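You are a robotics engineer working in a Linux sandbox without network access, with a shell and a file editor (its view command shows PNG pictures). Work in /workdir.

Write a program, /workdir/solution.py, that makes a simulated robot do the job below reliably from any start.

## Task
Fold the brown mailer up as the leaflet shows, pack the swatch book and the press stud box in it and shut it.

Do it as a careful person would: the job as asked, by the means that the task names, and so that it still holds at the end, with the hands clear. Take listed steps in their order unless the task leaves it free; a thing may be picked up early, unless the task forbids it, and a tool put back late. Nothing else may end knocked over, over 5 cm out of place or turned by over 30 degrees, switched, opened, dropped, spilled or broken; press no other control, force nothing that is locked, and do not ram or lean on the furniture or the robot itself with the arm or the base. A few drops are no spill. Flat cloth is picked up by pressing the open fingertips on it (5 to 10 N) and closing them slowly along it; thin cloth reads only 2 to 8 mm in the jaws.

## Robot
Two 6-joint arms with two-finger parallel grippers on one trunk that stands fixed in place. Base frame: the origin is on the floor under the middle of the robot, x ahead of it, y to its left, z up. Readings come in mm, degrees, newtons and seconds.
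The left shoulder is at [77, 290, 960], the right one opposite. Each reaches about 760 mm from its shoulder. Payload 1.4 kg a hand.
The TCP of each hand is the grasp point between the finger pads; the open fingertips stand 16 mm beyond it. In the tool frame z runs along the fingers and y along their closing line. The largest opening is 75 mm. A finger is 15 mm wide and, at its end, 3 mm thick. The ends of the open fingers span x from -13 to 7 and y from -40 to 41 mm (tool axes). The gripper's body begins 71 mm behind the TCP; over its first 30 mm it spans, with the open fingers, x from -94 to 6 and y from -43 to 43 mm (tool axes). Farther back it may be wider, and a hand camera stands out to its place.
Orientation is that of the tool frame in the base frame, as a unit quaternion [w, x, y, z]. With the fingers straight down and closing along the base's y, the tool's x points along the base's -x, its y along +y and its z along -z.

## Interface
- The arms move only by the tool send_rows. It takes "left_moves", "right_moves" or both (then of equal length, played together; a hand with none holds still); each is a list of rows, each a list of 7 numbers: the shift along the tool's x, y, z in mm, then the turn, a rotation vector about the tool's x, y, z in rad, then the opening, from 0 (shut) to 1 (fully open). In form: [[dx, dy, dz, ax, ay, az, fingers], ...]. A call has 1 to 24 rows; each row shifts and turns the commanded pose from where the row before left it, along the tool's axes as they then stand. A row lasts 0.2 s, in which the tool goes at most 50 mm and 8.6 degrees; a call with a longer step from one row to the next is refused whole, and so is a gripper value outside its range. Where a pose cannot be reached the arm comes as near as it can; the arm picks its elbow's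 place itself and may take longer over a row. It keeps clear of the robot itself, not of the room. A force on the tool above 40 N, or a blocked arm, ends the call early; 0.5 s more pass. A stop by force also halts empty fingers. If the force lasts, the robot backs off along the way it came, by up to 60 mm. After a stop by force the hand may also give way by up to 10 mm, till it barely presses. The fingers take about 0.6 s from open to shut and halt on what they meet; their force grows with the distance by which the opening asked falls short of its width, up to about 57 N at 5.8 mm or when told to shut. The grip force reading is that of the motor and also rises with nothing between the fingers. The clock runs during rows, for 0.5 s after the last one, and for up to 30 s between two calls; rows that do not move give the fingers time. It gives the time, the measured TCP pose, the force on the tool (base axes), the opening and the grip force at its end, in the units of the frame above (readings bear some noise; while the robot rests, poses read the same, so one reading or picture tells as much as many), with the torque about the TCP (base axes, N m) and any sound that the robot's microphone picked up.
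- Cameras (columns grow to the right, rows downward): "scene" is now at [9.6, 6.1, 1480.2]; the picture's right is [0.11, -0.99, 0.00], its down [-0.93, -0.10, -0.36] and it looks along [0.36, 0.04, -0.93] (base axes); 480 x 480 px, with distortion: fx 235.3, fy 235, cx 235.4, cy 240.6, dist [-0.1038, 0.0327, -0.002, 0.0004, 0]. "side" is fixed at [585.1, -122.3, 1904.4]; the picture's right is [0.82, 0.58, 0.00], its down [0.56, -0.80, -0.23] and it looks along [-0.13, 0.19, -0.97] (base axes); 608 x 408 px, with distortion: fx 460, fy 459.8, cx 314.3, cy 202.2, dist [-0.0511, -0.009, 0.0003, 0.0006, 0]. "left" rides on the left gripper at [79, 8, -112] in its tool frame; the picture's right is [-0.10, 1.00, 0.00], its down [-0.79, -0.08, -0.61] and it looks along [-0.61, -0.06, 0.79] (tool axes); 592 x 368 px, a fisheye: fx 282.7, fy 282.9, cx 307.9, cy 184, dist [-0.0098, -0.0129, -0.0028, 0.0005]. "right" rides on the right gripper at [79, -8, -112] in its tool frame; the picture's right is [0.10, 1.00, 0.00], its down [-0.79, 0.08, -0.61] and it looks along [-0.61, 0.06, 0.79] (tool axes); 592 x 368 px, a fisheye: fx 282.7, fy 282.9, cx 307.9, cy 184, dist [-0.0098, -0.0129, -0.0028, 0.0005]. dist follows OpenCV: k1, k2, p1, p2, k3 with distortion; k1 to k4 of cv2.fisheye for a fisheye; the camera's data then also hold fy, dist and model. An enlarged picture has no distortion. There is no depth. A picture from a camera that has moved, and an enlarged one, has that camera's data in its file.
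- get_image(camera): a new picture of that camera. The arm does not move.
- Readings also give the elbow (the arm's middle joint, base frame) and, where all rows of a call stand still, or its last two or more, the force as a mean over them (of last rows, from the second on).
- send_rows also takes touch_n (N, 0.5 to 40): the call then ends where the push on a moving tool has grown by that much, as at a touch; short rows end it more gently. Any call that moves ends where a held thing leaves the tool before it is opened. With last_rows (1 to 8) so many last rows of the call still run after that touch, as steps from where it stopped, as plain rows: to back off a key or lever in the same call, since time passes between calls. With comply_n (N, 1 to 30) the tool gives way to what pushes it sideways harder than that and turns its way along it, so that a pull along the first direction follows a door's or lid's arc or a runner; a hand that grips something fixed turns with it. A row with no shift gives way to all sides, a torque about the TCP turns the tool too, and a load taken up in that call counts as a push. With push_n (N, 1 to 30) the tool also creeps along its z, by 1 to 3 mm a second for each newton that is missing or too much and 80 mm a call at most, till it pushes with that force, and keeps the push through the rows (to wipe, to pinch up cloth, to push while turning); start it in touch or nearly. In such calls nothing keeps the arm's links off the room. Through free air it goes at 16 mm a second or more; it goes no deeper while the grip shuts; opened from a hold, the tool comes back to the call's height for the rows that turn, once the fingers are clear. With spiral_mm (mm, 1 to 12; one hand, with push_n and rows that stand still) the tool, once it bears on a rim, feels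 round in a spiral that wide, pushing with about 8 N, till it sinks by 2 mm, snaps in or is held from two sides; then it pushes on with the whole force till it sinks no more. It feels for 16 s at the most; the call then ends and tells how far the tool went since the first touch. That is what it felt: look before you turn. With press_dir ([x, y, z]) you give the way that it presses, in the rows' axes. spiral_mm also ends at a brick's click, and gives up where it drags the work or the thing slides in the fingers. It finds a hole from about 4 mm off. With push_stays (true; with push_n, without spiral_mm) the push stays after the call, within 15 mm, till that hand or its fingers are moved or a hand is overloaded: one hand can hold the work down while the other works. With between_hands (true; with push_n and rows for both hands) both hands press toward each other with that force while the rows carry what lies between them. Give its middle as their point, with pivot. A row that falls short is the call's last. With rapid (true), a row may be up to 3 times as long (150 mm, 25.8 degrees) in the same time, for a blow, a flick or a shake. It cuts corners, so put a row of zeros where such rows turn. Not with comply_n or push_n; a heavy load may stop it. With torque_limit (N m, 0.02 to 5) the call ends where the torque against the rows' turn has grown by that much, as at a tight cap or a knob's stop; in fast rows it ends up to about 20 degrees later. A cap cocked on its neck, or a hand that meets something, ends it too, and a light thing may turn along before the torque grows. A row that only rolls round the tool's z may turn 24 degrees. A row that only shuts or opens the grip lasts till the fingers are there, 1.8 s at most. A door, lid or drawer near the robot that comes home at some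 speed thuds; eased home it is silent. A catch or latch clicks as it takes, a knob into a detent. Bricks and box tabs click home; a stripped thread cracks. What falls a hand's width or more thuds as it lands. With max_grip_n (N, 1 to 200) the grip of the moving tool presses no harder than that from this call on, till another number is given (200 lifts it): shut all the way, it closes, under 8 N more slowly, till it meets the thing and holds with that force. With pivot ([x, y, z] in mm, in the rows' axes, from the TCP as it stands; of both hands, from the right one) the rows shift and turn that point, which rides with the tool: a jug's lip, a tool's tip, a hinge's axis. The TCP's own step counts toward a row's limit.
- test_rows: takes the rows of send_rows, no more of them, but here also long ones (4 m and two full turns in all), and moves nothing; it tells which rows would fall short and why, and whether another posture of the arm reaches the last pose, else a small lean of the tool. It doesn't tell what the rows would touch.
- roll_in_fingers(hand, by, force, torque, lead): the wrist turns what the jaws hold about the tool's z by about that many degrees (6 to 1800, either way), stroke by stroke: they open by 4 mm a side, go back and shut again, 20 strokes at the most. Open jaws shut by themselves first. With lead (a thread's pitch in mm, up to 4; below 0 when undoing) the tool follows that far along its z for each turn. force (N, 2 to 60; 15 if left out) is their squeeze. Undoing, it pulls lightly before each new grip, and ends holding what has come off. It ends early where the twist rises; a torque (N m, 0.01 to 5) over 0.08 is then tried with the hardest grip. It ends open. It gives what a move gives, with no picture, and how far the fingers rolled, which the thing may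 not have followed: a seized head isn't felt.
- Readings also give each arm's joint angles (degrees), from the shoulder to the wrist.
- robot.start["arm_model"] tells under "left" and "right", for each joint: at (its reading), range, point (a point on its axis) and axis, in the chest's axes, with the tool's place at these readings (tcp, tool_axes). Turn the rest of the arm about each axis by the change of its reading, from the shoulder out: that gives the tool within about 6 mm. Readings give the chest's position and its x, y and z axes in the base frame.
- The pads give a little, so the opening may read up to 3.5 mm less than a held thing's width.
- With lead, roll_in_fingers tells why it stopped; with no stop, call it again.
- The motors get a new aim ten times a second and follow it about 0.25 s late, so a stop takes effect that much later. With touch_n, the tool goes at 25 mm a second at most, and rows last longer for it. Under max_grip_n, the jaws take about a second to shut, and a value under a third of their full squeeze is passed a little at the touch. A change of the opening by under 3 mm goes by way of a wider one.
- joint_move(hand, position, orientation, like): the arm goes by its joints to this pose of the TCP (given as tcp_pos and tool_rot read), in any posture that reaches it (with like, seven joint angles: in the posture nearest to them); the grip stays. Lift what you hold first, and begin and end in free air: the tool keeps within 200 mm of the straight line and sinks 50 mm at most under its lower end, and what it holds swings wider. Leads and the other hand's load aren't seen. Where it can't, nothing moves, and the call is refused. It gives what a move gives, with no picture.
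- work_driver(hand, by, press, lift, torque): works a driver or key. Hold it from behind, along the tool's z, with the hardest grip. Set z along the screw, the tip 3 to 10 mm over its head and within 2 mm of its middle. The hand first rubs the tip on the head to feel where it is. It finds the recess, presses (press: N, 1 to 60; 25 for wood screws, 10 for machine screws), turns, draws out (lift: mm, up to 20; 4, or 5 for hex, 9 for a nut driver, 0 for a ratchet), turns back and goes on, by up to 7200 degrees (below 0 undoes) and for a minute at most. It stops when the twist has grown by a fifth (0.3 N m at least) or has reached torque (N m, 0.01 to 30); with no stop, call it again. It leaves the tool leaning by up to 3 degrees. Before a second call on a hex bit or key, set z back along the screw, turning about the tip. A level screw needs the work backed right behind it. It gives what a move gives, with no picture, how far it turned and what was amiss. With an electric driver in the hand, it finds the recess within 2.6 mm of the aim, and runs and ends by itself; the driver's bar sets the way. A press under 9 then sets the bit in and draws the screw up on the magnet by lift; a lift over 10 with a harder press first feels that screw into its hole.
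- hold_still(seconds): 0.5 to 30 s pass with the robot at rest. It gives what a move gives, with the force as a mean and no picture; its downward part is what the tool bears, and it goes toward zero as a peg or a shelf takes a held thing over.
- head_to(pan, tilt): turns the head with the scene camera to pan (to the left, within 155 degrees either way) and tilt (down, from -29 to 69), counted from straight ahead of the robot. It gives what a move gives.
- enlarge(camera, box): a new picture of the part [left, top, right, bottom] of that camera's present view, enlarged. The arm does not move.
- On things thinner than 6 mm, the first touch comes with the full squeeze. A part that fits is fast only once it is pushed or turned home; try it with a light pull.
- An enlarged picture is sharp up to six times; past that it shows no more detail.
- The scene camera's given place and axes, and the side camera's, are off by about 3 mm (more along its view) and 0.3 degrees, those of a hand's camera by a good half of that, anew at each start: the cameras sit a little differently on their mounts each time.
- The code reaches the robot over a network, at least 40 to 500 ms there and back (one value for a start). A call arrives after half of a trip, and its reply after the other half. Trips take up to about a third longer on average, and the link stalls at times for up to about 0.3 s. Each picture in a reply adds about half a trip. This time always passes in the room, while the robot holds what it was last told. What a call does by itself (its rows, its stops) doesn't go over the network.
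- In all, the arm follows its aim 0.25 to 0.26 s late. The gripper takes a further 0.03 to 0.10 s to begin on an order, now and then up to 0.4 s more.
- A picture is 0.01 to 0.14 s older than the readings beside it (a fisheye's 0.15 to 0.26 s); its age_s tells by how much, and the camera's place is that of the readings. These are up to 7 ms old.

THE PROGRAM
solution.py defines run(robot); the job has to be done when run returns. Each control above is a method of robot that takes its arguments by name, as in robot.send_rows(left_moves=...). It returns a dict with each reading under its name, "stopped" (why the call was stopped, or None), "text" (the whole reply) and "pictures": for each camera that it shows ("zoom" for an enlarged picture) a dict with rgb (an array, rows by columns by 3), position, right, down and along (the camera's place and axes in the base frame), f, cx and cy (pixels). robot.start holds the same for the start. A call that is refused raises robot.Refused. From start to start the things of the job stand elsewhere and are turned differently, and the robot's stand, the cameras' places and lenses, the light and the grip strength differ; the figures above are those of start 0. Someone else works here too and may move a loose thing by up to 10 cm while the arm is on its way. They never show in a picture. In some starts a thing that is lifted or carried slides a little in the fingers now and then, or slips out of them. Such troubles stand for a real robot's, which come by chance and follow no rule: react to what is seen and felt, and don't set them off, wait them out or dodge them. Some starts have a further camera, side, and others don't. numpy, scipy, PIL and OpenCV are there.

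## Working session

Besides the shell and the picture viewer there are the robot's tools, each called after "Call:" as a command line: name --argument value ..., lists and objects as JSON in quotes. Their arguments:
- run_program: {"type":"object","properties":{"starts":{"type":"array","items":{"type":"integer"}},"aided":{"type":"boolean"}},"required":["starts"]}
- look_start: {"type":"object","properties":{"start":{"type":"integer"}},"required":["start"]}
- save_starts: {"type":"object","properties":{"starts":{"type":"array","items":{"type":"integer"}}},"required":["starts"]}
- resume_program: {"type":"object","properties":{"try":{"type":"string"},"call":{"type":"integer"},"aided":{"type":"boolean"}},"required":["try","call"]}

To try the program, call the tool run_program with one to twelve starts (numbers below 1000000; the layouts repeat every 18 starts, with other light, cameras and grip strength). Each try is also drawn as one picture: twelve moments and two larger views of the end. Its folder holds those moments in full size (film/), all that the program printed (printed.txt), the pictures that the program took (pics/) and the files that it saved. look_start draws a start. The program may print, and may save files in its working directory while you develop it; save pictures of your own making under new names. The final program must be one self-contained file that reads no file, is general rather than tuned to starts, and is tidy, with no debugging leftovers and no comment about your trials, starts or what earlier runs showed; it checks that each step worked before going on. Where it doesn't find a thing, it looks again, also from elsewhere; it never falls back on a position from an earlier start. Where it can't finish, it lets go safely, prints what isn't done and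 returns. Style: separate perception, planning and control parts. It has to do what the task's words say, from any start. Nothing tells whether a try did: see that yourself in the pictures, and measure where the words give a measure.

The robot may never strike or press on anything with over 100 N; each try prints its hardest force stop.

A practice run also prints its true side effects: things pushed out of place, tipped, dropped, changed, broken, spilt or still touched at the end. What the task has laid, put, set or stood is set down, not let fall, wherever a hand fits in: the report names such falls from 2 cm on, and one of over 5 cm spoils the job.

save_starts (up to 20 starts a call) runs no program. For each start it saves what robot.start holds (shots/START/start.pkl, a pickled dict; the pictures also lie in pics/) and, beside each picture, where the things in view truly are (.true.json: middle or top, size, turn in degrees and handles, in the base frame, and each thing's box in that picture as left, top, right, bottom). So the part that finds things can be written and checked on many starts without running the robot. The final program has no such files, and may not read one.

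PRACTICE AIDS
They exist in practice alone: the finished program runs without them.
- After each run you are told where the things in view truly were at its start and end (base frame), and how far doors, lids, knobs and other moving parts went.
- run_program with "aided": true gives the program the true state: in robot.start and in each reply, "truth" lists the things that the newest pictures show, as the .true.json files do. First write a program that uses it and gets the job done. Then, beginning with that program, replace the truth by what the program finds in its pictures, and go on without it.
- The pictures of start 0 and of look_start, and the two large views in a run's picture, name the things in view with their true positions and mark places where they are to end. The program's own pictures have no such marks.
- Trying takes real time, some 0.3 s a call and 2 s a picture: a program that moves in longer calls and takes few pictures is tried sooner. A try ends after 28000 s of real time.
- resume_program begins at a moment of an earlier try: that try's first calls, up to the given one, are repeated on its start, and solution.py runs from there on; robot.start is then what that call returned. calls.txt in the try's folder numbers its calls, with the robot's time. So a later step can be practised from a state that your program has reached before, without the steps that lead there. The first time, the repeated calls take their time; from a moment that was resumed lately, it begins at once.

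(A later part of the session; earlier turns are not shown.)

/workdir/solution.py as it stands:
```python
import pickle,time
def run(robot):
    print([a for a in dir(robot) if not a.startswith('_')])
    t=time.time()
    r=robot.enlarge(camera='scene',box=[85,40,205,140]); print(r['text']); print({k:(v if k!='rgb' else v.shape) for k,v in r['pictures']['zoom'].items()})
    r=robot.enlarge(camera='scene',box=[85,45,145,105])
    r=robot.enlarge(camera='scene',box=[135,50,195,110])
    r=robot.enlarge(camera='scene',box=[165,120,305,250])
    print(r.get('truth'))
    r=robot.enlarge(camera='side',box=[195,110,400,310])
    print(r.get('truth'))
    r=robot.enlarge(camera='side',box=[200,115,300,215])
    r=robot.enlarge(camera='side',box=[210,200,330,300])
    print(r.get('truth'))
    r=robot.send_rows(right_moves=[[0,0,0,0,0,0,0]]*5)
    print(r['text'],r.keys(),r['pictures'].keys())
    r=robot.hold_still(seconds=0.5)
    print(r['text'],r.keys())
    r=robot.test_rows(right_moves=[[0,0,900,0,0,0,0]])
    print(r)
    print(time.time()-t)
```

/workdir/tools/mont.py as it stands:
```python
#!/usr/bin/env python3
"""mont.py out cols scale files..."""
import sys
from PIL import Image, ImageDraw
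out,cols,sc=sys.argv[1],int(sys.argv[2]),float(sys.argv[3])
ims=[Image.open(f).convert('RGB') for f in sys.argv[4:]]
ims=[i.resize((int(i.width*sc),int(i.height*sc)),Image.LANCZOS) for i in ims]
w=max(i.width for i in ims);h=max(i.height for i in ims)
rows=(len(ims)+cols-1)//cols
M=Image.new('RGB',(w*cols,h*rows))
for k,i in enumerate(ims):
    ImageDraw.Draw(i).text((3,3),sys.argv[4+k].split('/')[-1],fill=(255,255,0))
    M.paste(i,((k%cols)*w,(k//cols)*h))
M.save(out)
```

View /workdir/pics/m.png

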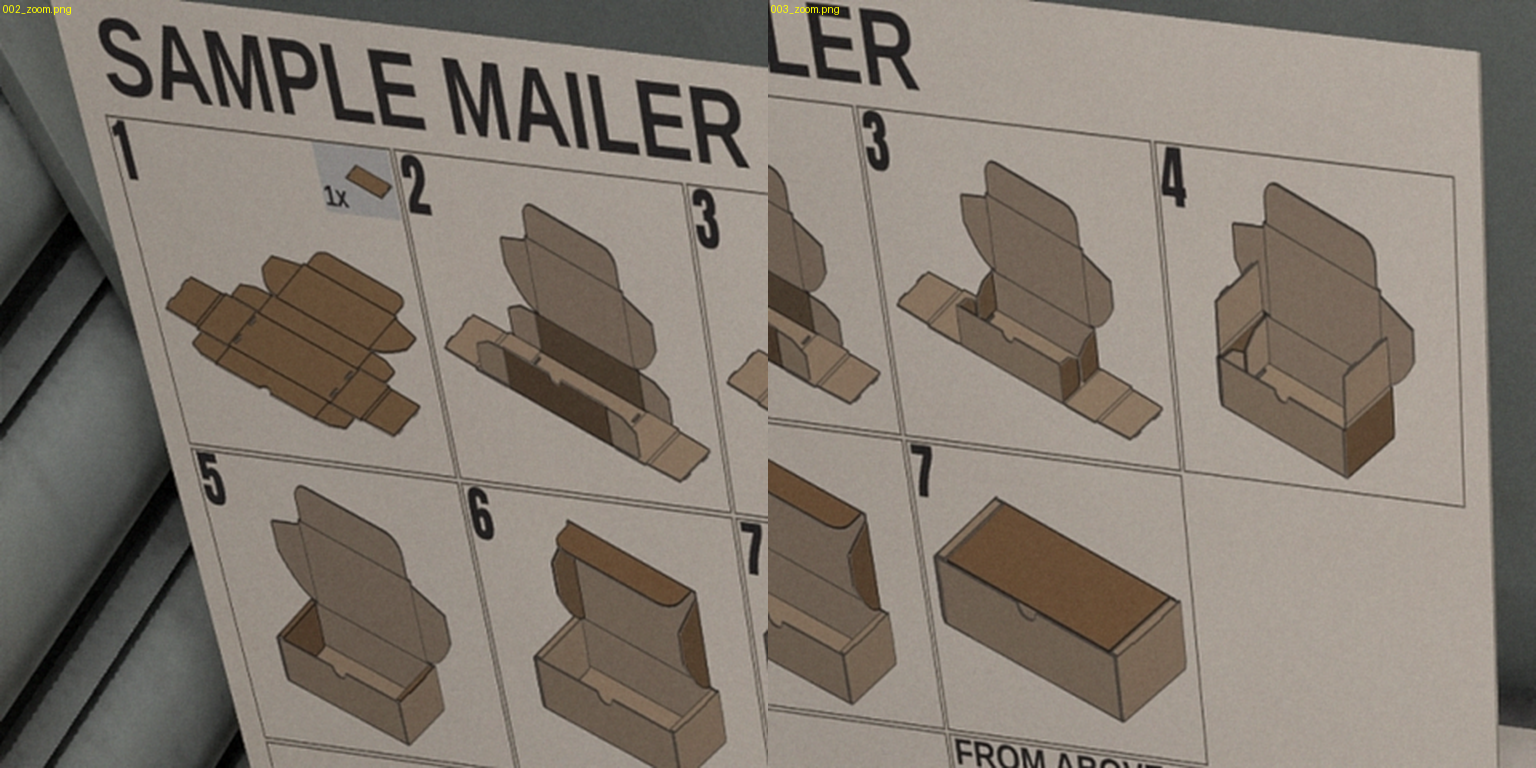

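View /workdir/pics/m2.png

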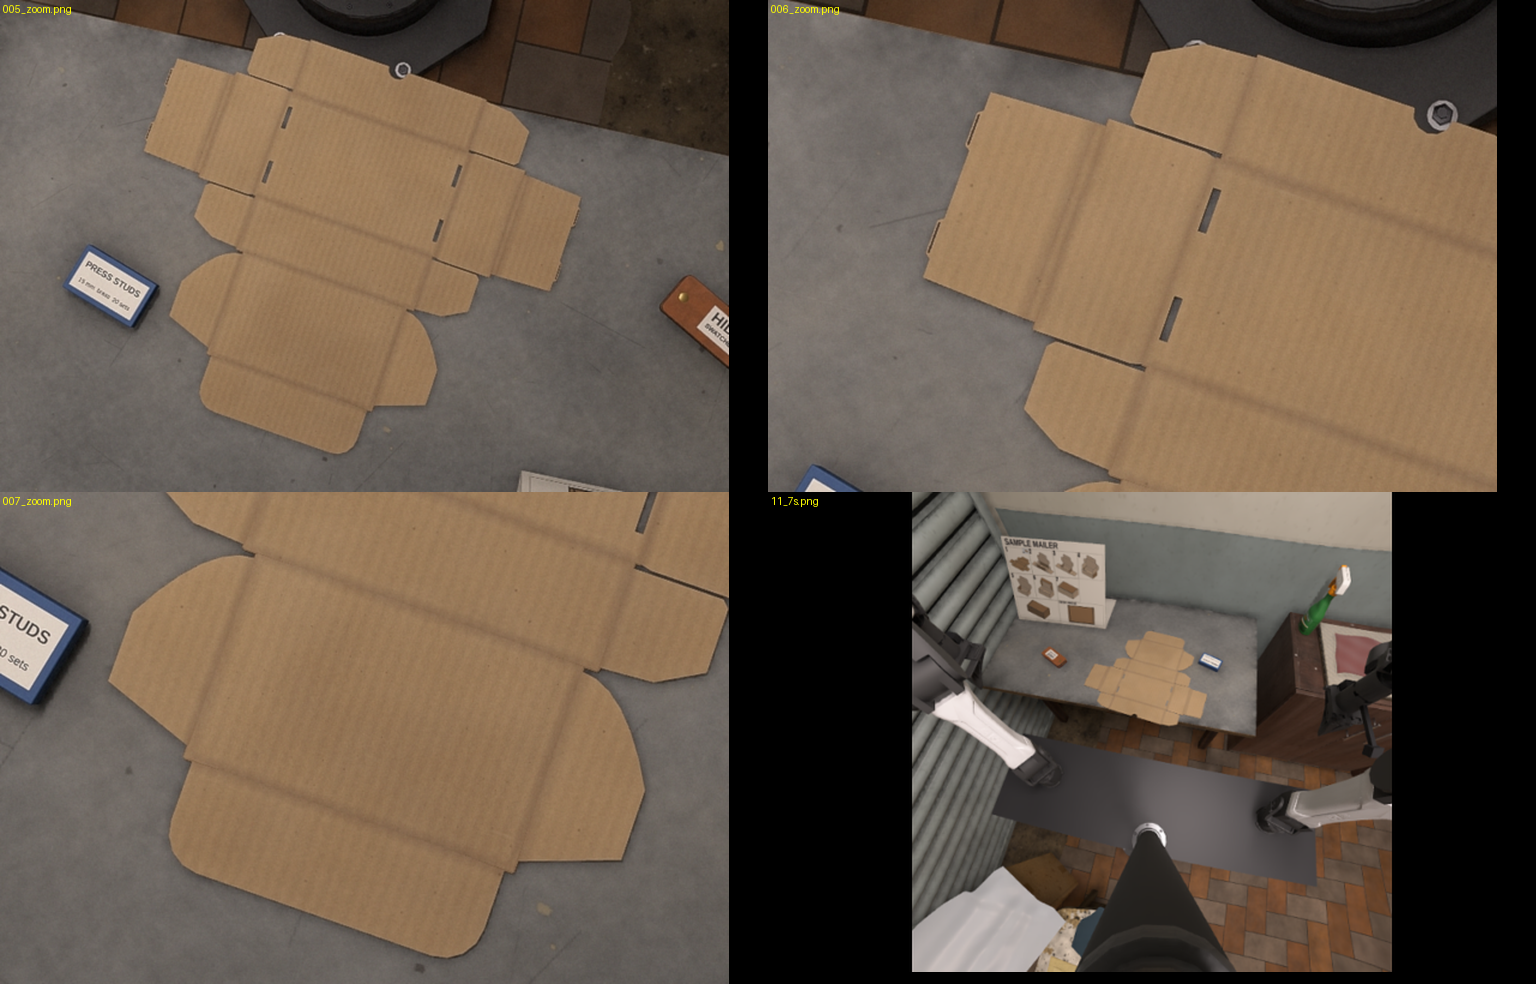

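```bash
cd /workdir; cat > tools/geo1.py <<'E'
import json,glob,numpy as np,cv2
acc={}
for s in range(18):
    th={}
    for f in glob.glob(f'shots/{s}/pics/*.true.json'):
        for t in json.load(open(f))['things']: th[t['name']]=t
    m=th['brown mailer'];c=np.array(m['centre'][:2]);a=np.radians(m['yaw']+90)
    R=np.array([[np.cos(a),np.sin(a)],[-np.sin(a),np.cos(a)]])
    for n,t in th.items():
        if 'moves' in t:
            acc.setdefault(n,[]).append(np.r_[R@(np.array(t['pivot'][:2])-c),R@(np.array(t['centre'][:2])-c),R@t['axis'][:2],R@(np.array(t.get('handles',[m['centre']])[0][:2])-c),t['shut_open']])
np.set_printoptions(precision=1,suppress=True,linewidth=200)
for n,v in sorted(acc.items()): print(n[13:].ljust(18),len(v),np.mean(v,0))
P='runs/002_start5/pics/'
c=np.array([456,117.3]);a=np.radians(-6.55);S=2.5
X,Y=np.meshgrid(np.arange(310,-140,-1/S),np.arange(260,-260,-1/S),indexing='ij')
W=np.stack([c[0]+np.cos(a)*X-np.sin(a)*Y,c[1]+np.sin(a)*X+np.cos(a)*Y,X*0+743],-1)
out=np.zeros(X.shape+(3,),np.uint8)
for k in (5,7,6):
    cam=json.load(open(P+f'00{k}_zoom.json'));im=cv2.imread(P+f'00{k}_zoom.png')
    d=W-cam['position'];z=d@cam['along'];u=(d@cam['right'])/z*cam['f']+cam['cx'];v=(d@cam['down'])/z*cam['f']+cam['cy']
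    r=cv2.remap(im,u.astype('f'),v.astype('f'),cv2.INTER_CUBIC);m=(u>1)&(v>1)&(u<im.shape[1]-2)&(v<im.shape[0]-2)
    out[m]=r[m]
cv2.imwrite('pics/rect.png',out)
f=out.astype(float);m=((f[...,2]-f[...,0])/(f.sum(-1)+1)>0.11).astype('uint8')
m[int((310+113)*S):]=0
cs,_=cv2.findContours(m,cv2.RETR_CCOMP,cv2.CHAIN_APPROX_NONE)
cc=max(cs,key=cv2.contourArea);ap=cv2.approxPolyDP(cc,1.8,True)[:,0]
print([(round(310-v/S,1),round(260-u/S,1)) for u,v in ap.tolist()])
for x in range(-120,301,20): cv2.putText(out,str(x),(0,int((310-x)*S)+4),0,.4,(0,255,255)); cv2.line(out,(35,int((310-x)*S)),(45,int((310-x)*S)),(0,255,255))
for y in range(-240,241,20): cv2.putText(out,str(y),(int((260-y)*S)-12,12),0,.4,(0,255,255)); cv2.line(out,(int((260-y)*S),15),(int((260-y)*S),25),(0,255,255))
cv2.imwrite('pics/m.png',out)
E
python3 tools/geo1.py
```

```text
back wall          17 [59.2  0.1 89.9  0.1  0.  -1.   0.   0.  90.   0. ]
front wall         17 [-58.9  -0.1 -89.2  -0.3  -0.    1.    0.    0.   90.    0. ]
left back ear      14 [ 90.2 100.   88.  126.2   1.    0.   84.  147.   90.    0. ]
left front ear     17 [-90.4  99.5 -88.4 125.8   1.    0.  -84.6 146.7  90.    0. ]
left inner wall    16 [ -0.4 171.   -0.4 201.1   1.    0.   -0.6 223.3  90.    0. ]
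left lid wing      8 [175.9  92.1 178.4 114.5   1.   -0.  190.6 136.1  90.    0. ]
left outer wall    16 [ -0.2 103.4  -0.4 133.9   1.    0.    0.    0.   90.    0. ]
left wall top      16 [ -0.3 164.3  -0.4 168.    1.    0.    0.    0.   90.    0. ]
lid                6 [120.1   0.5 177.4   0.3   0.   -1.    0.    0.   90.    0. ]
right back ear     12 [  90.6  -99.7   88.6 -125.9   -1.    -0.    84.8 -146.6   90.     0. ]
right front ear    16 [ -89.9 -100.1  -87.8 -126.4   -1.    -0.   -83.9 -147.1   90.     0. ]
right inner wall   14 [   0.5 -171.2    0.6 -201.1   -1.    -0.     0.7 -223.6   90.     0. ]
right lid wing     5 [ 176.3  -91.2  178.9 -113.5   -1.    -0.   191.1 -135.3   90.     0. ]
right outer wall   17 [   0.3 -103.3    0.4 -134.1   -1.    -0.     0.     0.    90.     0. ]
right wall top     14 [   0.6 -164.3    0.6 -168.    -1.    -0.     0.     0.    90.     0. ]
tuck flap          3 [234.3   0.1 261.8   0.5   0.   -1.  280.6   0.5  90.    0. ]
[(282.4, 80.4), (275.6, 85.2), (268.4, 86.8), (235.6, 86.8), (233.6, 91.6), (228.0, 92.4), (226.4, 94.0), (210.0, 140.8), (207.6, 143.2), (203.2, 143.6), (171.2, 143.2), (153.6, 133.6), (141.6, 124.8), (130.8, 114.0), (124.0, 103.2), (120.4, 92.4), (119.2, 98.8), (116.8, 100.8), (114.8, 128.0), (100.8, 153.6), (68.0, 154.0), (62.0, 152.0), (59.6, 152.8), (59.2, 160.8), (55.2, 165.6), (54.4, 168.4), (54.8, 181.6), (53.2, 196.8), (52.8, 221.2), (50.8, 228.4), (42.0, 229.6), (37.6, 231.6), (20.0, 231.2), (18.8, 230.0), (10.8, 228.4), (-0.8, 229.6), (-14.8, 228.4), (-19.6, 229.2), (-23.6, 231.6), (-24.8, 230.8), (-41.2, 231.2), (-47.6, 228.4), (-54.0, 228.4), (-56.0, 226.4), (-57.2, 185.6), (-58.8, 176.4), (-58.0, 174.4), (-58.4, 165.6), (-62.0, 162.8), (-63.6, 151.6), (-76.4, 153.6), (-101.2, 153.2), (-106.4, 150.0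), (-112.4, 138.8), (-112.4, -144.0), (-109.6, -148.8), (-110.0, -151.2), (-108.8, -152.0), (-109.2, -153.2), (-110.8, -152.0), (-112.4, -154.4), (-110.8, -152.8), (-108.4, -153.2), (-110.0, -155.6), (-110.8, -154.8), (-112.0, -155.6), (-110.4, -156.4), (-112.4, -157.2), (-112.4, -158.8), (-110.8, -159.2), (-110.8, -161.6), (-112.4, -162.4), (-111.6, -164.4), (-112.4, -168.0), (-110.0, -168.8), (-111.6, -171.6), (-112.4, -169.6), (-112.0, -259.6), (-76.8, -259.6), (-89.2, -159.2), (-88.0, -157.6), (-68.8, -157.6), (-63.6, -153.2), (-62.4, -154.4), (-61.6, -167.6), (-57.6, -169.2), (-54.8, -232.0), (-53.2, -233.2), (-45.2, -233.2), (-41.2, -235.6), (-24.4, -235.6), (-20.0, -233.2), (-16.4, -232.8), (13.2, -233.2), (16.4, -232.4), (21.2, -235.2), (39.2, -235.2), (42.8, -232.8), (51.2, -232.8), (53.2, -229.6), (55.2, -169.6), (56.0, -168.0), (58.4, -167.6), (59.6, -166.0), (60.0, -154.0), (61.2, -153.6), (66.4, -157.2), (98.4, -157.2), (101.6, -156.0), (115.6, -131.2), (117.2, -104.4), (120.0, -101.6), (120.8, -95.6), (122.0, -96.0), (123.2, -102.4), (127.6, -112.0), (136.0, -122.4), (152.4, -135.6), (168.8, -145.6), (174.8, -146.4), (208.0, -146.0), (210.8, -142.4), (227.6, -95.2), (234.0, -94.0), (236.0, -89.2), (266.8, -89.2), (274.4, -87.6), (281.6, -83.2), (287.6, -74.4), (289.2, -66.8), (288.4, 3.6), (289.2, 11.6), (288.4, 58.8), (289.2, 63.6), (286.8, 74.0)]
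```

View /workdir/pics/m.png

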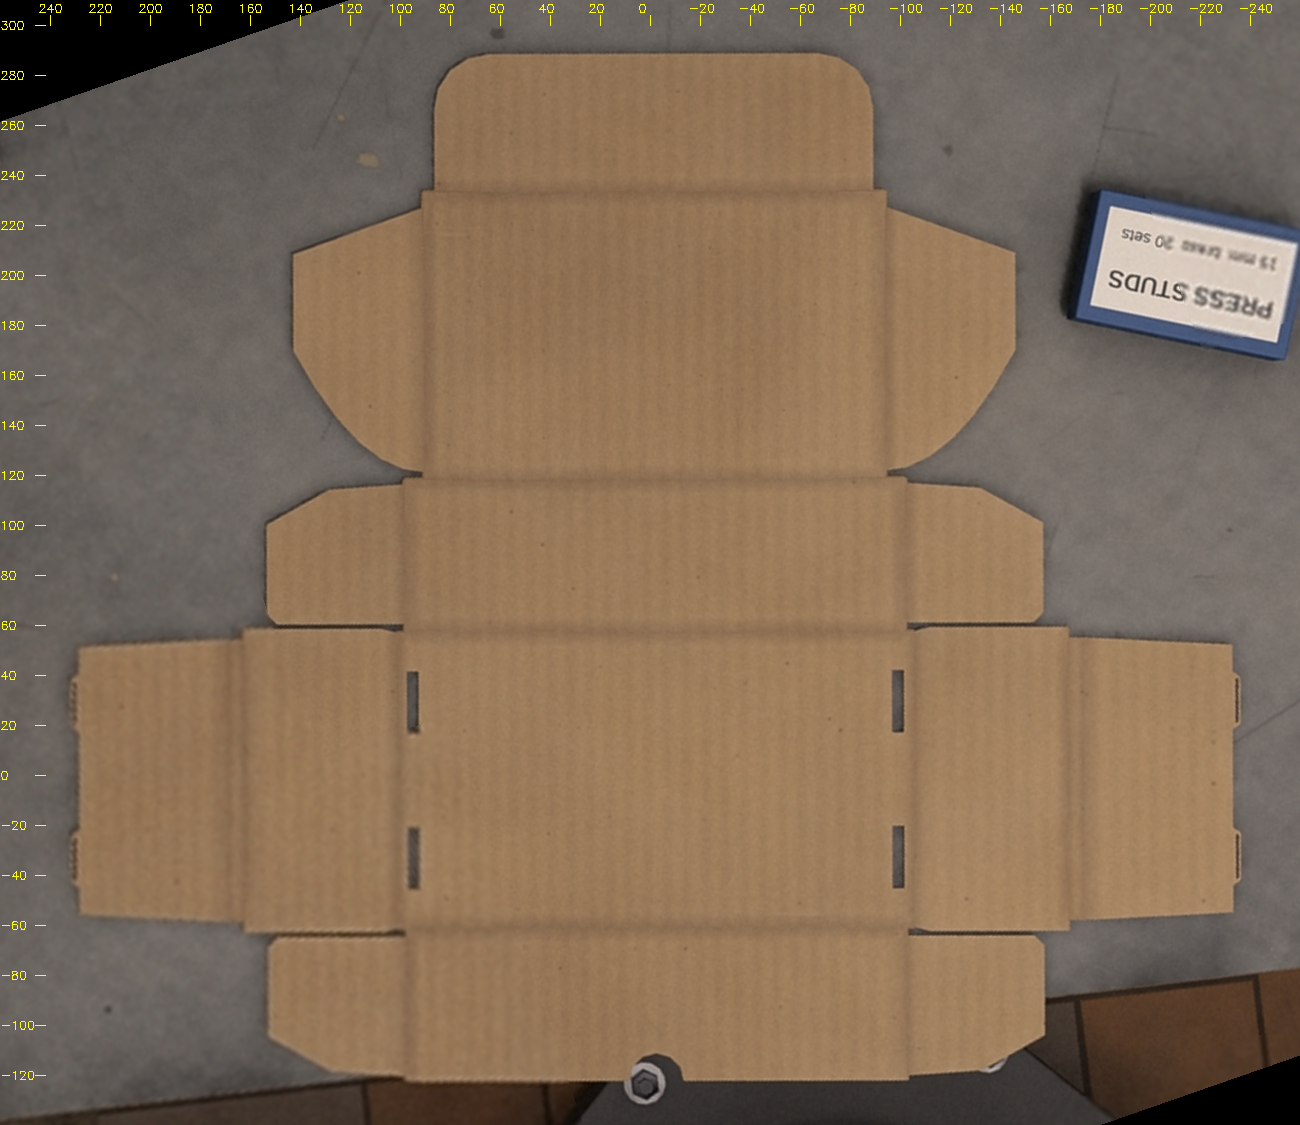

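```bash
cd /workdir; mkdir -p src
cat > src/lib0.py <<'E'
import pickle, time
import numpy as np
from scipy.spatial.transform import Rotation as Rot
np.set_printoptions(precision=1, suppress=True, linewidth=200)
def rot(axis, deg):
    a=np.asarray(axis,float); return Rot.from_rotvec(a/np.linalg.norm(a)*np.radians(deg)).as_matrix()
def q2R(q): return Rot.from_quat([q[1],q[2],q[3],q[0]]).as_matrix()
DOWN=np.diag([-1.,1,-1]); EX,EY,EZ=np.eye(3)
class Dev:
    def __init__(s,robot):
        s.robot=robot; s.r=robot.start; s.log=[]
        s.p={h:np.array(s.r[h+'_tcp_pos']) for h in('left','right')}
        s.R={h:q2R(s.r[h+'_tool_rot']) for h in('left','right')}
        s.g={h:s.r[h+'_width']/75 for h in('left','right')}
    def rows(s,h,p,R,g,n):
        out=[];p0,R0=s.p[h],s.R[h];w=Rot.from_matrix(R0.T@R).as_rotvec()
        for i in range(n):
            Ri=R0@Rot.from_rotvec(w*i/n).as_matrix()
            out.append([float(x) for x in np.r_[Ri.T@(p-p0)/n,w/n,g]])
        s.p[h],s.R[h],s.g[h]=np.array(p,float),R,g
        return out
    def go(s,h,p=None,R=None,g=None,step=40,astep=8,**kw):
        p=s.p[h] if p is None else np.array(p,float);R=s.R[h] if R is None else R;g=s.g[h] if g is None else g
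        n=int(max(np.linalg.norm(p-s.p[h])/step,np.degrees(Rot.from_matrix(s.R[h].T@R).magnitude())/astep))+1
        rows=s.rows(h,p,R,g,n)
        for i in range(0,n,24):
            s.r=s.robot.send_rows(**{h+'_moves':rows[i:i+24]},**kw)
            if s.r['stopped']: print('STOP',s.r['stopped']);break
        s.log.append(('go',h,p,R,s.r))
        e=np.degrees(Rot.from_matrix(q2R(s.r[h+'_tool_rot'])@R.T).as_rotvec())
        print(h[0],'t',s.r['time_s'],'cmd',p,'err',s.r[h+'_tcp_pos']-p,e,'F',s.r[h+'_contact_force'],'q',s.r[h+'_joint angles'])
    def pic(s,c):
        r=s.robot.get_image(camera=c); s.log.append(('pic',c,s.r,r)); return r['pictures'][c]
    def zoom(s,c,pt,half):
        cam=s.robot.start['pictures'][c];d=np.array(pt)-cam['position'];z=d@cam['along']
        x,y=d@cam['right']/z,d@cam['down']/z;r2=x*x+y*y;k=1+cam['dist'][0]*r2+cam['dist'][1]*r2*r2
        u,v=x*k*cam['f']+cam['cx'],y*k*cam['f']+cam['cy'];b=half/z*cam['f'];H,W=cam['rgb'].shape[:2]
        r=s.robot.enlarge(camera=c,box=[int(max(0,u-b)),int(max(0,v-b)),int(min(W,u+b)),int(min(H,v+b))]); s.log.append(('zoom',c,s.r,r)); return r
    def save(s): pickle.dump(s.log,open('log.pkl','wb'))
E
cat src/lib0.py - > solution.py <<'E'
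def run(robot):
    d=Dev(robot);t=time.time()
    d.go('right',[380,-100,1000],DOWN)
    for k in range(2):
        d.go('right',[380,-100,900]);d.go('right',[380,-100,1000])
    for k in range(6): d.go('right',d.p['right']+[0,2,0])
    for k in range(6): d.go('right',d.p['right']-[0,2,0])
    for k in range(5): d.go('right',d.p['right']-[0,0,2])
    for k in range(5): d.go('right',d.p['right']+[0,0,2])
    print('real',time.time()-t)
    # horizontal tool under the side camera
    R=rot(EZ,45)@rot(EY,-90)@DOWN
    for roll,g in((0,1),(0,0),(90,0),(-90,0)):
        Rr=R@rot(EZ,roll);p=np.array([480,120,1150])+44*Rr[:,0]
        d.go('right',p,Rr,g);d.go('right')
        d.zoom('side',p-60*Rr[:,2]-20*Rr[:,0],110);d.zoom('side',p-15*Rr[:,2],50);d.zoom('scene',p-50*Rr[:,2],110)
    d.go('right',[380,0,950],DOWN,1);d.pic('right')
    d.go('right',[380,50,900],DOWN,0);d.go('right');d.pic('right')
    print('real',time.time()-t)
    d.save()
E
```

```text
(no output)
```

Call:
run_program --starts '[5]' --aided true

```text
start 5: the program ran to its end; ended at 61 s after 52 calls; force stops 0; side effects: none; picture: runs/003_start5/film.png
truly, at the start (base frame, mm): brown mailer middle [456.0, 117.0, 741.0], turned -97.0 degrees; swatch book middle [532.0, 516.0, 748.0], turned 62.0 degrees; brown mailer inside top [460.0, 117.0, 743.0], turned -97.0 degrees; press stud box middle [630.0, -116.0, 749.0], turned 72.0 degrees; brown mailer right inner wall middle [433.0, -82.0, 741.0], turned to 0.0 degrees (shut 90.0, open 0.0); brown mailer left inner wall middle [479.0, 317.0, 741.0], turned to 0.0 degrees (shut 90.0, open 0.0); brown mailer right wall top middle [437.0, -49.0, 741.0], turned to 0.0 degrees (shut 90.0, open 0.0); brown mailer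 left front ear middle [383.0, 253.0, 741.0], turned to -0.0 degrees (shut 90.0, open 0.0); brown mailer left wall top middle [475.0, 284.0, 741.0], turned to 0.0 degrees (shut 90.0, open 0.0)
truly, at the end (base frame, mm): brown mailer middle [456.0, 117.0, 741.0], turned -97.0 degrees; swatch book middle [532.0, 516.0, 748.0], turned 62.0 degrees; brown mailer inside top [460.0, 117.0, 743.0], turned -97.0 degrees; press stud box middle [630.0, -116.0, 749.0], turned 72.0 degrees; brown mailer right front ear middle [354.0, 2.0, 741.0], turned to -0.0 degrees (shut 90.0, open 0.0); brown mailer right outer wall middle [441.0, -16.0, 741.0], turned to -0.0 degrees (shut 90.0, open 0.0); brown mailer front wall middle [367.0, 128.0, 741.0], turned to -0.0 degrees (shut 90.0, open 0.0); brown mailer right wall top middle [437.0, -49.0, 741.0], turned to 0.0 degrees (shut 90.0, open 0.0); brown mailer right inner wall middle [433.0, -82.0, 741.0], turned to 0.0 degrees (shut 90.0, open 0.0); brown mailer right back ear middle [529.0, -18.0, 741.0], turned to 0.0 degrees (shut 90.0, open 0.0); brown mailer back wall middle [545.0, 107.0, 741.0], turned to -0.0 degrees (shut 90.0, open 0.0); brown mailer left front ear middle [383.0, 253.0, 741.0], turned to -0.0 degrees (shut 90.0, open 0.0); brown mailer left outer wall middle [471.0, 251.0, 741.0], turned to -0.0 degrees (shut 90.0, open 0.0); brown mailer right lid wing middle [620.0, -17.0, 741.0], turned to 0.0 degrees (shut 90.0, open 0.0); brown mailer lid middle [632.0, 97.0, 741.0], turned to -0.0 degrees (shut 90.0, open 0.0); brown mailer left wall top middle [475.0, 284.0, 741.0], turned to 0.0 degrees (shut 90.0, open 0.0)
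truly, parts that move: brown mailer right inner wall turns from 90 (shut) to 0 (open) degrees: 0 at the start, 0 to 0 on the way, 0 at the end; brown mailer left inner wall turns from 90 (shut) to 0 (open) degrees: 0 at the start, 0 to 0 on the way, 0 at the end; brown mailer right wall top turns from 90 (shut) to 0 (open) degrees: 0 at the start, 0 to 0 on the way, 0 at the end; brown mailer left front ear turns from 90 (shut) to 0 (open) degrees: -0 at the start, -0 to -0 on the way, -0 at the end; brown mailer left wall top turns from 90 (shut) to 0 (open) degrees: 0 at the start, 0 to 0 on the way, 0 at the end; brown mailer right front ear turns from 90 (shut) to 0 (open) degrees: -0 at the start, -0 to -0 on the way, -0 at the end; brown mailer right outer wall turns from 90 (shut) to 0 (open) degrees: -0 at the start, -0 to -0 on the way, -0 at the end; brown mailer right back ear turns from 90 (shut) to 0 (open) degrees: 0 at the start, 0 to 0 on the way, 0 at the end
 [ -6.2 -13.9  -7.7] [-0.1  0.3 -0.2] F [0.3, 0.8, 0.3] q [27.5, 30.9, 0.0, 64.2, 85.3, 89.9, 27.6]
r t 25.0 cmd [ 380. -100.  990.] err [ -6.2 -13.8  -6.7] [-0.1  0.3 -0.2] F [0.6, 0.9, 0.4] q [27.5, 30.9, 0.0, 64.5, 85.0, 89.9, 27.6]
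r t 26.0 cmd [ 380. -100.  992.] err [ -6.3 -14.   -8.7] [-0.2  0.3 -0.2] F [0.3, 1.6, -0.8] q [27.4, 30.9, 0.0, 64.5, 85.1, 89.9, 27.6]
r t 27.0 cmd [ 380. -100.  994.] err [ -7.3 -14.2 -10.4] [-0.2  0.6 -0.1] F [-0.5, -0.1, -1.1] q [27.5, 30.9, 0.0, 64.5, 85.3, 89.9, 27.6]
r t 28.0 cmd [ 380. -100.  996.] err [ -7.5 -13.8 -10.1] [-0.2  0.5  0. ] F [-1.2, -0.5, -0.6] q [27.5, 30.9, 0.0, 63.9, 85.8, 89.9, 27.6]
r t 29.0 cmd [ 380. -100.  998.] err [ -6.4 -14.4  -7.7] [-0.1  0.3 -0.1] F [-0.7, -0.6, -1.0] q [27.4, 30.9, 0.0, 62.9, 86.5, 89.9, 27.5]
r t 30.1 cmd [ 380. -100. 1000.] err [ -6.3 -14.   -7.8] [ 0.   0.2 -0.1] F [-1.3, -1.1, -1.0] q [27.4, 30.9, 0.0, 62.4, 86.9, 89.9, 27.5]
real 17.236000299453735
r t 33.6 cmd [ 480.  120. 1106.] err [ -5.1 -17.7   3.9] [ 0.8 -0.5 -0.2] F [0.0, 0.2, 1.1] q [43.8, 16.0, 0.0, 102.3, -29.3, 89.0, 0.2]
r t 34.6 cmd [ 480.  120. 1106.] err [ -5.4 -17.4   4. ] [ 0.8 -0.6 -0.3] F [0.2, -0.3, 0.3] q [43.9, 16.0, 0.0, 102.3, -29.3, 89.0, 0.2]
r t 37.4 cmd [ 480.  120. 1106.] err [ -5.7 -16.7   3.3] [ 0.6 -0.4 -0.2] F [0.4, 1.4, -0.3] q [43.9, 16.1, 0.0, 102.3, -29.2, 89.1, 0.2]
r t 38.5 cmd [ 480.  120. 1106.] err [ -5.7 -16.6   3.2] [ 0.7 -0.5 -0.1] F [0.4, -0.1, 0.2] q [43.9, 16.1, 0.0, 102.3, -29.2, 89.1, 0.2]
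r t 43.2 cmd [ 448.9  151.1 1150. ] err [ -6.  -17.3   3.3] [ 0.1 -0.9  0.3] F [0.6, 0.1, 1.7] q [43.8, 16.1, 0.0, 102.2, -29.1, 88.4, 89.5]
r t 44.2 cmd [ 448.9  151.1 1150. ] err [ -6.  -17.4   3.6] [ 0.3 -1.   0.3] F [0.5, -0.1, -0.2] q [43.8, 16.1, 0.0, 102.2, -29.1, 88.4, 89.5]
r t 51.0 cmd [ 511.1   88.9 1150. ] err [ -9.9 -14.7   4.4] [ 0.8 -0.6 -0. ] F [-0.9, 0.4, 0.4] q [44.5, 15.9, 0.0, 102.4, -29.3, 89.5, -89.8]
r t 52.0 cmd [ 511.1   88.9 1150. ] err [ -9.8 -14.8   4.3] [ 0.8 -0.4  0. ] F [-0.7, 0.2, 0.6] q [44.5, 15.9, 0.0, 102.4, -29.3, 89.6, -89.7]
r t 58.0 cmd [380.   0. 950.] err [ -6.7 -15.2  -4.2] [-0.2 -0.5  0.3] F [1.5, 1.4, 1.0] q [38.7, 45.1, 0.0, 49.4, 85.2, 90.4, 38.3]
r t 59.7 cmd [380.  50. 900.] err [ -6.4 -19.1  -1.4] [-0.2 -0.3  0.1] F [-2.0, -1.0, 0.2] q [42.9, 55.0, 0.0, 42.4, 82.5, 90.4, 42.9]
r t 60.7 cmd [380.  50. 900.] err [ -6.4 -19.   -1.3] [-0.2 -0.3  0.1] F [-0.7, -1.1, 0.2] q [42.9, 55.0, 0.0, 42.4, 82.5, 90.4, 42.8]
real 39.82675862312317
```

```bash
cd /workdir; R=$(ls -d runs/*|tail -1); cat $R/printed.txt; ls $R $R/pics | grep -v json | tr '\n' ' '; P=$R/pics; tools/mont.py pics/m.png 3 1 $(ls $P/*zoom.png | head -9) 
```

```text
r t 2.3 cmd [ 380. -100. 1000.] err [ -4.7 -16.2  -1. ] [ 0.3 -0.6  0.1] F [-1.9, -1.0, -1.1] q [27.1, 30.5, 0.0, 61.2, 87.6, 89.9, 27.0]
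r t 3.7 cmd [ 380. -100.  900.] err [ -3.3 -14.4   0.8] [ 0.6 -1.   0. ] F [0.1, -0.6, 0.5] q [27.2, 30.2, 0.0, 84.1, 64.5, 89.9, 27.2]
r t 5.1 cmd [ 380. -100. 1000.] err [ -6.2 -15.8  -7. ] [0.1 0.  0. ] F [-2.1, -0.9, -1.7] q [27.2, 30.5, 0.0, 62.8, 86.6, 89.9, 27.2]
r t 6.5 cmd [ 380. -100.  900.] err [ -3.3 -14.2   2.1] [ 0.7 -1.1 -0.1] F [0.3, 0.1, 0.2] q [27.2, 30.0, 0.0, 84.1, 64.5, 89.9, 27.3]
r t 8.0 cmd [ 380. -100. 1000.] err [ -6.8 -16.1  -5.8] [ 0.2 -0.1  0. ] F [0.0, -0.9, 0.1] q [27.2, 30.2, 0.0, 62.9, 86.7, 89.9, 27.3]
r t 8.9 cmd [ 380.  -98. 1000.] err [ -6.9 -16.3  -3.9] [ 0.3 -0.3  0. ] F [-2.2, -0.8, -1.7] q [27.4, 30.3, 0.0, 62.3, 86.9, 89.9, 27.4]
r t 10.0 cmd [ 380.  -96. 1000.] err [ -6.2 -17.6  -2.9] [ 0.3 -0.5  0. ] F [-2.3, -0.9, -0.7] q [27.5, 30.4, 0.0, 61.9, 87.0, 89.9, 27.5]
r t 11.0 cmd [ 380.  -94. 1000.] err [ -6.  -16.6  -2.3] [ 0.3 -0.5  0. ] F [-0.8, 0.1, -0.7] q [27.8, 30.8, 0.0, 61.1, 87.4, 89.9, 27.8]
r t 12.0 cmd [ 380.  -92. 1000.] err [ -5.4 -17.   -3. ] [ 0.3 -0.5 -0.1] F [-0.4, -0.5, -1.0] q [28.0, 31.2, 0.0, 60.7, 87.5, 89.9, 28.1]
r t 13.0 cmd [ 380.  -90. 1000.] err [ -5.2 -17.3  -3.2] [ 0.3 -0.5 -0.1] F [-0.6, -0.8, -0.8] q [28.2, 31.5, 0.0, 60.3, 87.6, 89.9, 28.2]
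r t 14.0 cmd [ 380.  -88. 1000.] err [ -5.7 -17.6  -3.4] [ 0.3 -0.5  0. ] F [-2.2, -0.7, -0.7] q [28.4, 31.5, 0.0, 60.3, 87.6, 89.9, 28.5]
r t 15.0 cmd [ 380.  -90. 1000.] err [ -5.7 -16.   -3.1] [ 0.3 -0.5 -0.1] F [0.6, 0.5, 0.1] q [28.4, 31.5, 0.0, 60.3, 87.6, 89.9, 28.5]
r t 16.0 cmd [ 380.  -92. 1000.] err [ -5.4 -14.8  -3.2] [ 0.5 -0.5 -0.2] F [0.5, 0.5, 0.8] q [28.3, 31.4, 0.0, 60.3, 87.6, 89.9, 28.4]
r t 17.0 cmd [ 380.  -94. 1000.] err [ -6.6 -13.7  -5. ] [ 0.2 -0.1 -0.2] F [0.2, 0.7, 0.3] q [28.2, 31.5, 0.0, 60.8, 87.5, 89.9, 28.4]
r t 18.0 cmd [ 380.  -96. 1000.] err [ -6.4 -13.2  -6.2] [ 0.1  0.  -0.1] F [0.4, 1.7, 0.3] q [28.0, 31.4, 0.0, 61.2, 87.4, 89.9, 28.1]
r t 19.0 cmd [ 380.  -98. 1000.] err [ -5.8 -13.6  -7.1] [ 0.   0.1 -0.2] F [2.0, 1.0, -0.1] q [27.7, 31.4, 0.0, 61.4, 87.3, 89.9, 27.8]
r t 20.0 cmd [ 380. -100. 1000.] err [ -5.4 -12.6  -8.2] [ 0.   0.2 -0.1] F [0.7, 1.3, 1.0] q [27.5, 31.4, 0.0, 61.7, 87.1, 89.9, 27.7]
r t 21.0 cmd [ 380. -100.  998.] err [ -5.7 -13.3  -8.5] [-0.1  0.3 -0.2] F [0.5, 0.5, 0.5] q [27.5, 31.4, 0.0, 62.3, 86.7, 89.9, 27.6]
r t 22.0 cmd [ 380. -100.  996.] err [ -6.1 -13.5  -7.6] [-0.2  0.5 -0.2] F [0.2, 0.7, -0.1] q [27.5, 31.2, 0.0, 62.9, 86.4, 89.9, 27.6]
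r t 23.0 cmd [ 380. -100.  994.] err [ -5.8 -13.6  -8.3] [-0.1  0.3 -0.2] F [1.1, 0.7, 0.1] q [27.5, 31.1, 0.0, 63.7, 85.7, 89.9, 27.6]
r t 24.0 cmd [ 380. -100.  992.] err [ -6.2 -13.9  -7.7] [-0.1  0.3 -0.2] F [0.3, 0.8, 0.3] q [27.5, 30.9, 0.0, 64.2, 85.3, 89.9, 27.6]
r t 25.0 cmd [ 380. -100.  990.] err [ -6.2 -13.8  -6.7] [-0.1  0.3 -0.2] F [0.6, 0.9, 0.4] q [27.5, 30.9, 0.0, 64.5, 85.0, 89.9, 27.6]
r t 26.0 cmd [ 380. -100.  992.] err [ -6.3 -14.   -8.7] [-0.2  0.3 -0.2] F [0.3, 1.6, -0.8] q [27.4, 30.9, 0.0, 64.5, 85.1, 89.9, 27.6]
r t 27.0 cmd [ 380. -100.  994.] err [ -7.3 -14.2 -10.4] [-0.2  0.6 -0.1] F [-0.5, -0.1, -1.1] q [27.5, 30.9, 0.0, 64.5, 85.3, 89.9, 27.6]
r t 28.0 cmd [ 380. -100.  996.] err [ -7.5 -13.8 -10.1] [-0.2  0.5  0. ] F [-1.2, -0.5, -0.6] q [27.5, 30.9, 0.0, 63.9, 85.8, 89.9, 27.6]
r t 29.0 cmd [ 380. -100.  998.] err [ -6.4 -14.4  -7.7] [-0.1  0.3 -0.1] F [-0.7, -0.6, -1.0] q [27.4, 30.9, 0.0, 62.9, 86.5, 89.9, 27.5]
r t 30.1 cmd [ 380. -100. 1000.] err [ -6.3 -14.   -7.8] [ 0.   0.2 -0.1] F [-1.3, -1.1, -1.0] q [27.4, 30.9, 0.0, 62.4, 86.9, 89.9, 27.5]
real 17.236000299453735
r t 33.6 cmd [ 480.  120. 1106.] err [ -5.1 -17.7   3.9] [ 0.8 -0.5 -0.2] F [0.0, 0.2, 1.1] q [43.8, 16.0, 0.0, 102.3, -29.3, 89.0, 0.2]
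r t 34.6 cmd [ 480.  120. 1106.] err [ -5.4 -17.4   4. ] [ 0.8 -0.6 -0.3] F [0.2, -0.3, 0.3] q [43.9, 16.0, 0.0, 102.3, -29.3, 89.0, 0.2]
r t 37.4 cmd [ 480.  120. 1106.] err [ -5.7 -16.7   3.3] [ 0.6 -0.4 -0.2] F [0.4, 1.4, -0.3] q [43.9, 16.1, 0.0, 102.3, -29.2, 89.1, 0.2]
r t 38.5 cmd [ 480.  120. 1106.] err [ -5.7 -16.6   3.2] [ 0.7 -0.5 -0.1] F [0.4, -0.1, 0.2] q [43.9, 16.1, 0.0, 102.3, -29.2, 89.1, 0.2]
r t 43.2 cmd [ 448.9  151.1 1150. ] err [ -6.  -17.3   3.3] [ 0.1 -0.9  0.3] F [0.6, 0.1, 1.7] q [43.8, 16.1, 0.0, 102.2, -29.1, 88.4, 89.5]
r t 44.2 cmd [ 448.9  151.1 1150. ] err [ -6.  -17.4   3.6] [ 0.3 -1.   0.3] F [0.5, -0.1, -0.2] q [43.8, 16.1, 0.0, 102.2, -29.1, 88.4, 89.5]
r t 51.0 cmd [ 511.1   88.9 1150. ] err [ -9.9 -14.7   4.4] [ 0.8 -0.6 -0. ] F [-0.9, 0.4, 0.4] q [44.5, 15.9, 0.0, 102.4, -29.3, 89.5, -89.8]
r t 52.0 cmd [ 511.1   88.9 1150. ] err [ -9.8 -14.8   4.3] [ 0.8 -0.4  0. ] F [-0.7, 0.2, 0.6] q [44.5, 15.9, 0.0, 102.4, -29.3, 89.6, -89.7]
r t 58.0 cmd [380.   0. 950.] err [ -6.7 -15.2  -4.2] [-0.2 -0.5  0.3] F [1.5, 1.4, 1.0] q [38.7, 45.1, 0.0, 49.4, 85.2, 90.4, 38.3]
r t 59.7 cmd [380.  50. 900.] err [ -6.4 -19.1  -1.4] [-0.2 -0.3  0.1] F [-2.0, -1.0, 0.2] q [42.9, 55.0, 0.0, 42.4, 82.5, 90.4, 42.9]
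r t 60.7 cmd [380.  50. 900.] err [ -6.4 -19.   -1.3] [-0.2 -0.3  0.1] F [-0.7, -1.1, 0.2] q [42.9, 55.0, 0.0, 42.4, 82.5, 90.4, 42.8]
real 39.82675862312317
runs/003_start5: calls.txt film film.png log.pkl pics printed.txt solution.py  runs/003_start5/pics: 000_left.png 000_right.png 000_scene.png 000_side.png 036_zoom.png 037_zoom.png 038_zoom.png 041_zoom.png 043_zoom.png 044_zoom.png 048_zoom.png 049_zoom.png 050_zoom.png 054_zoom.png 055_zoom.png 056_zoom.png 059_right.png 062_right.png 
```

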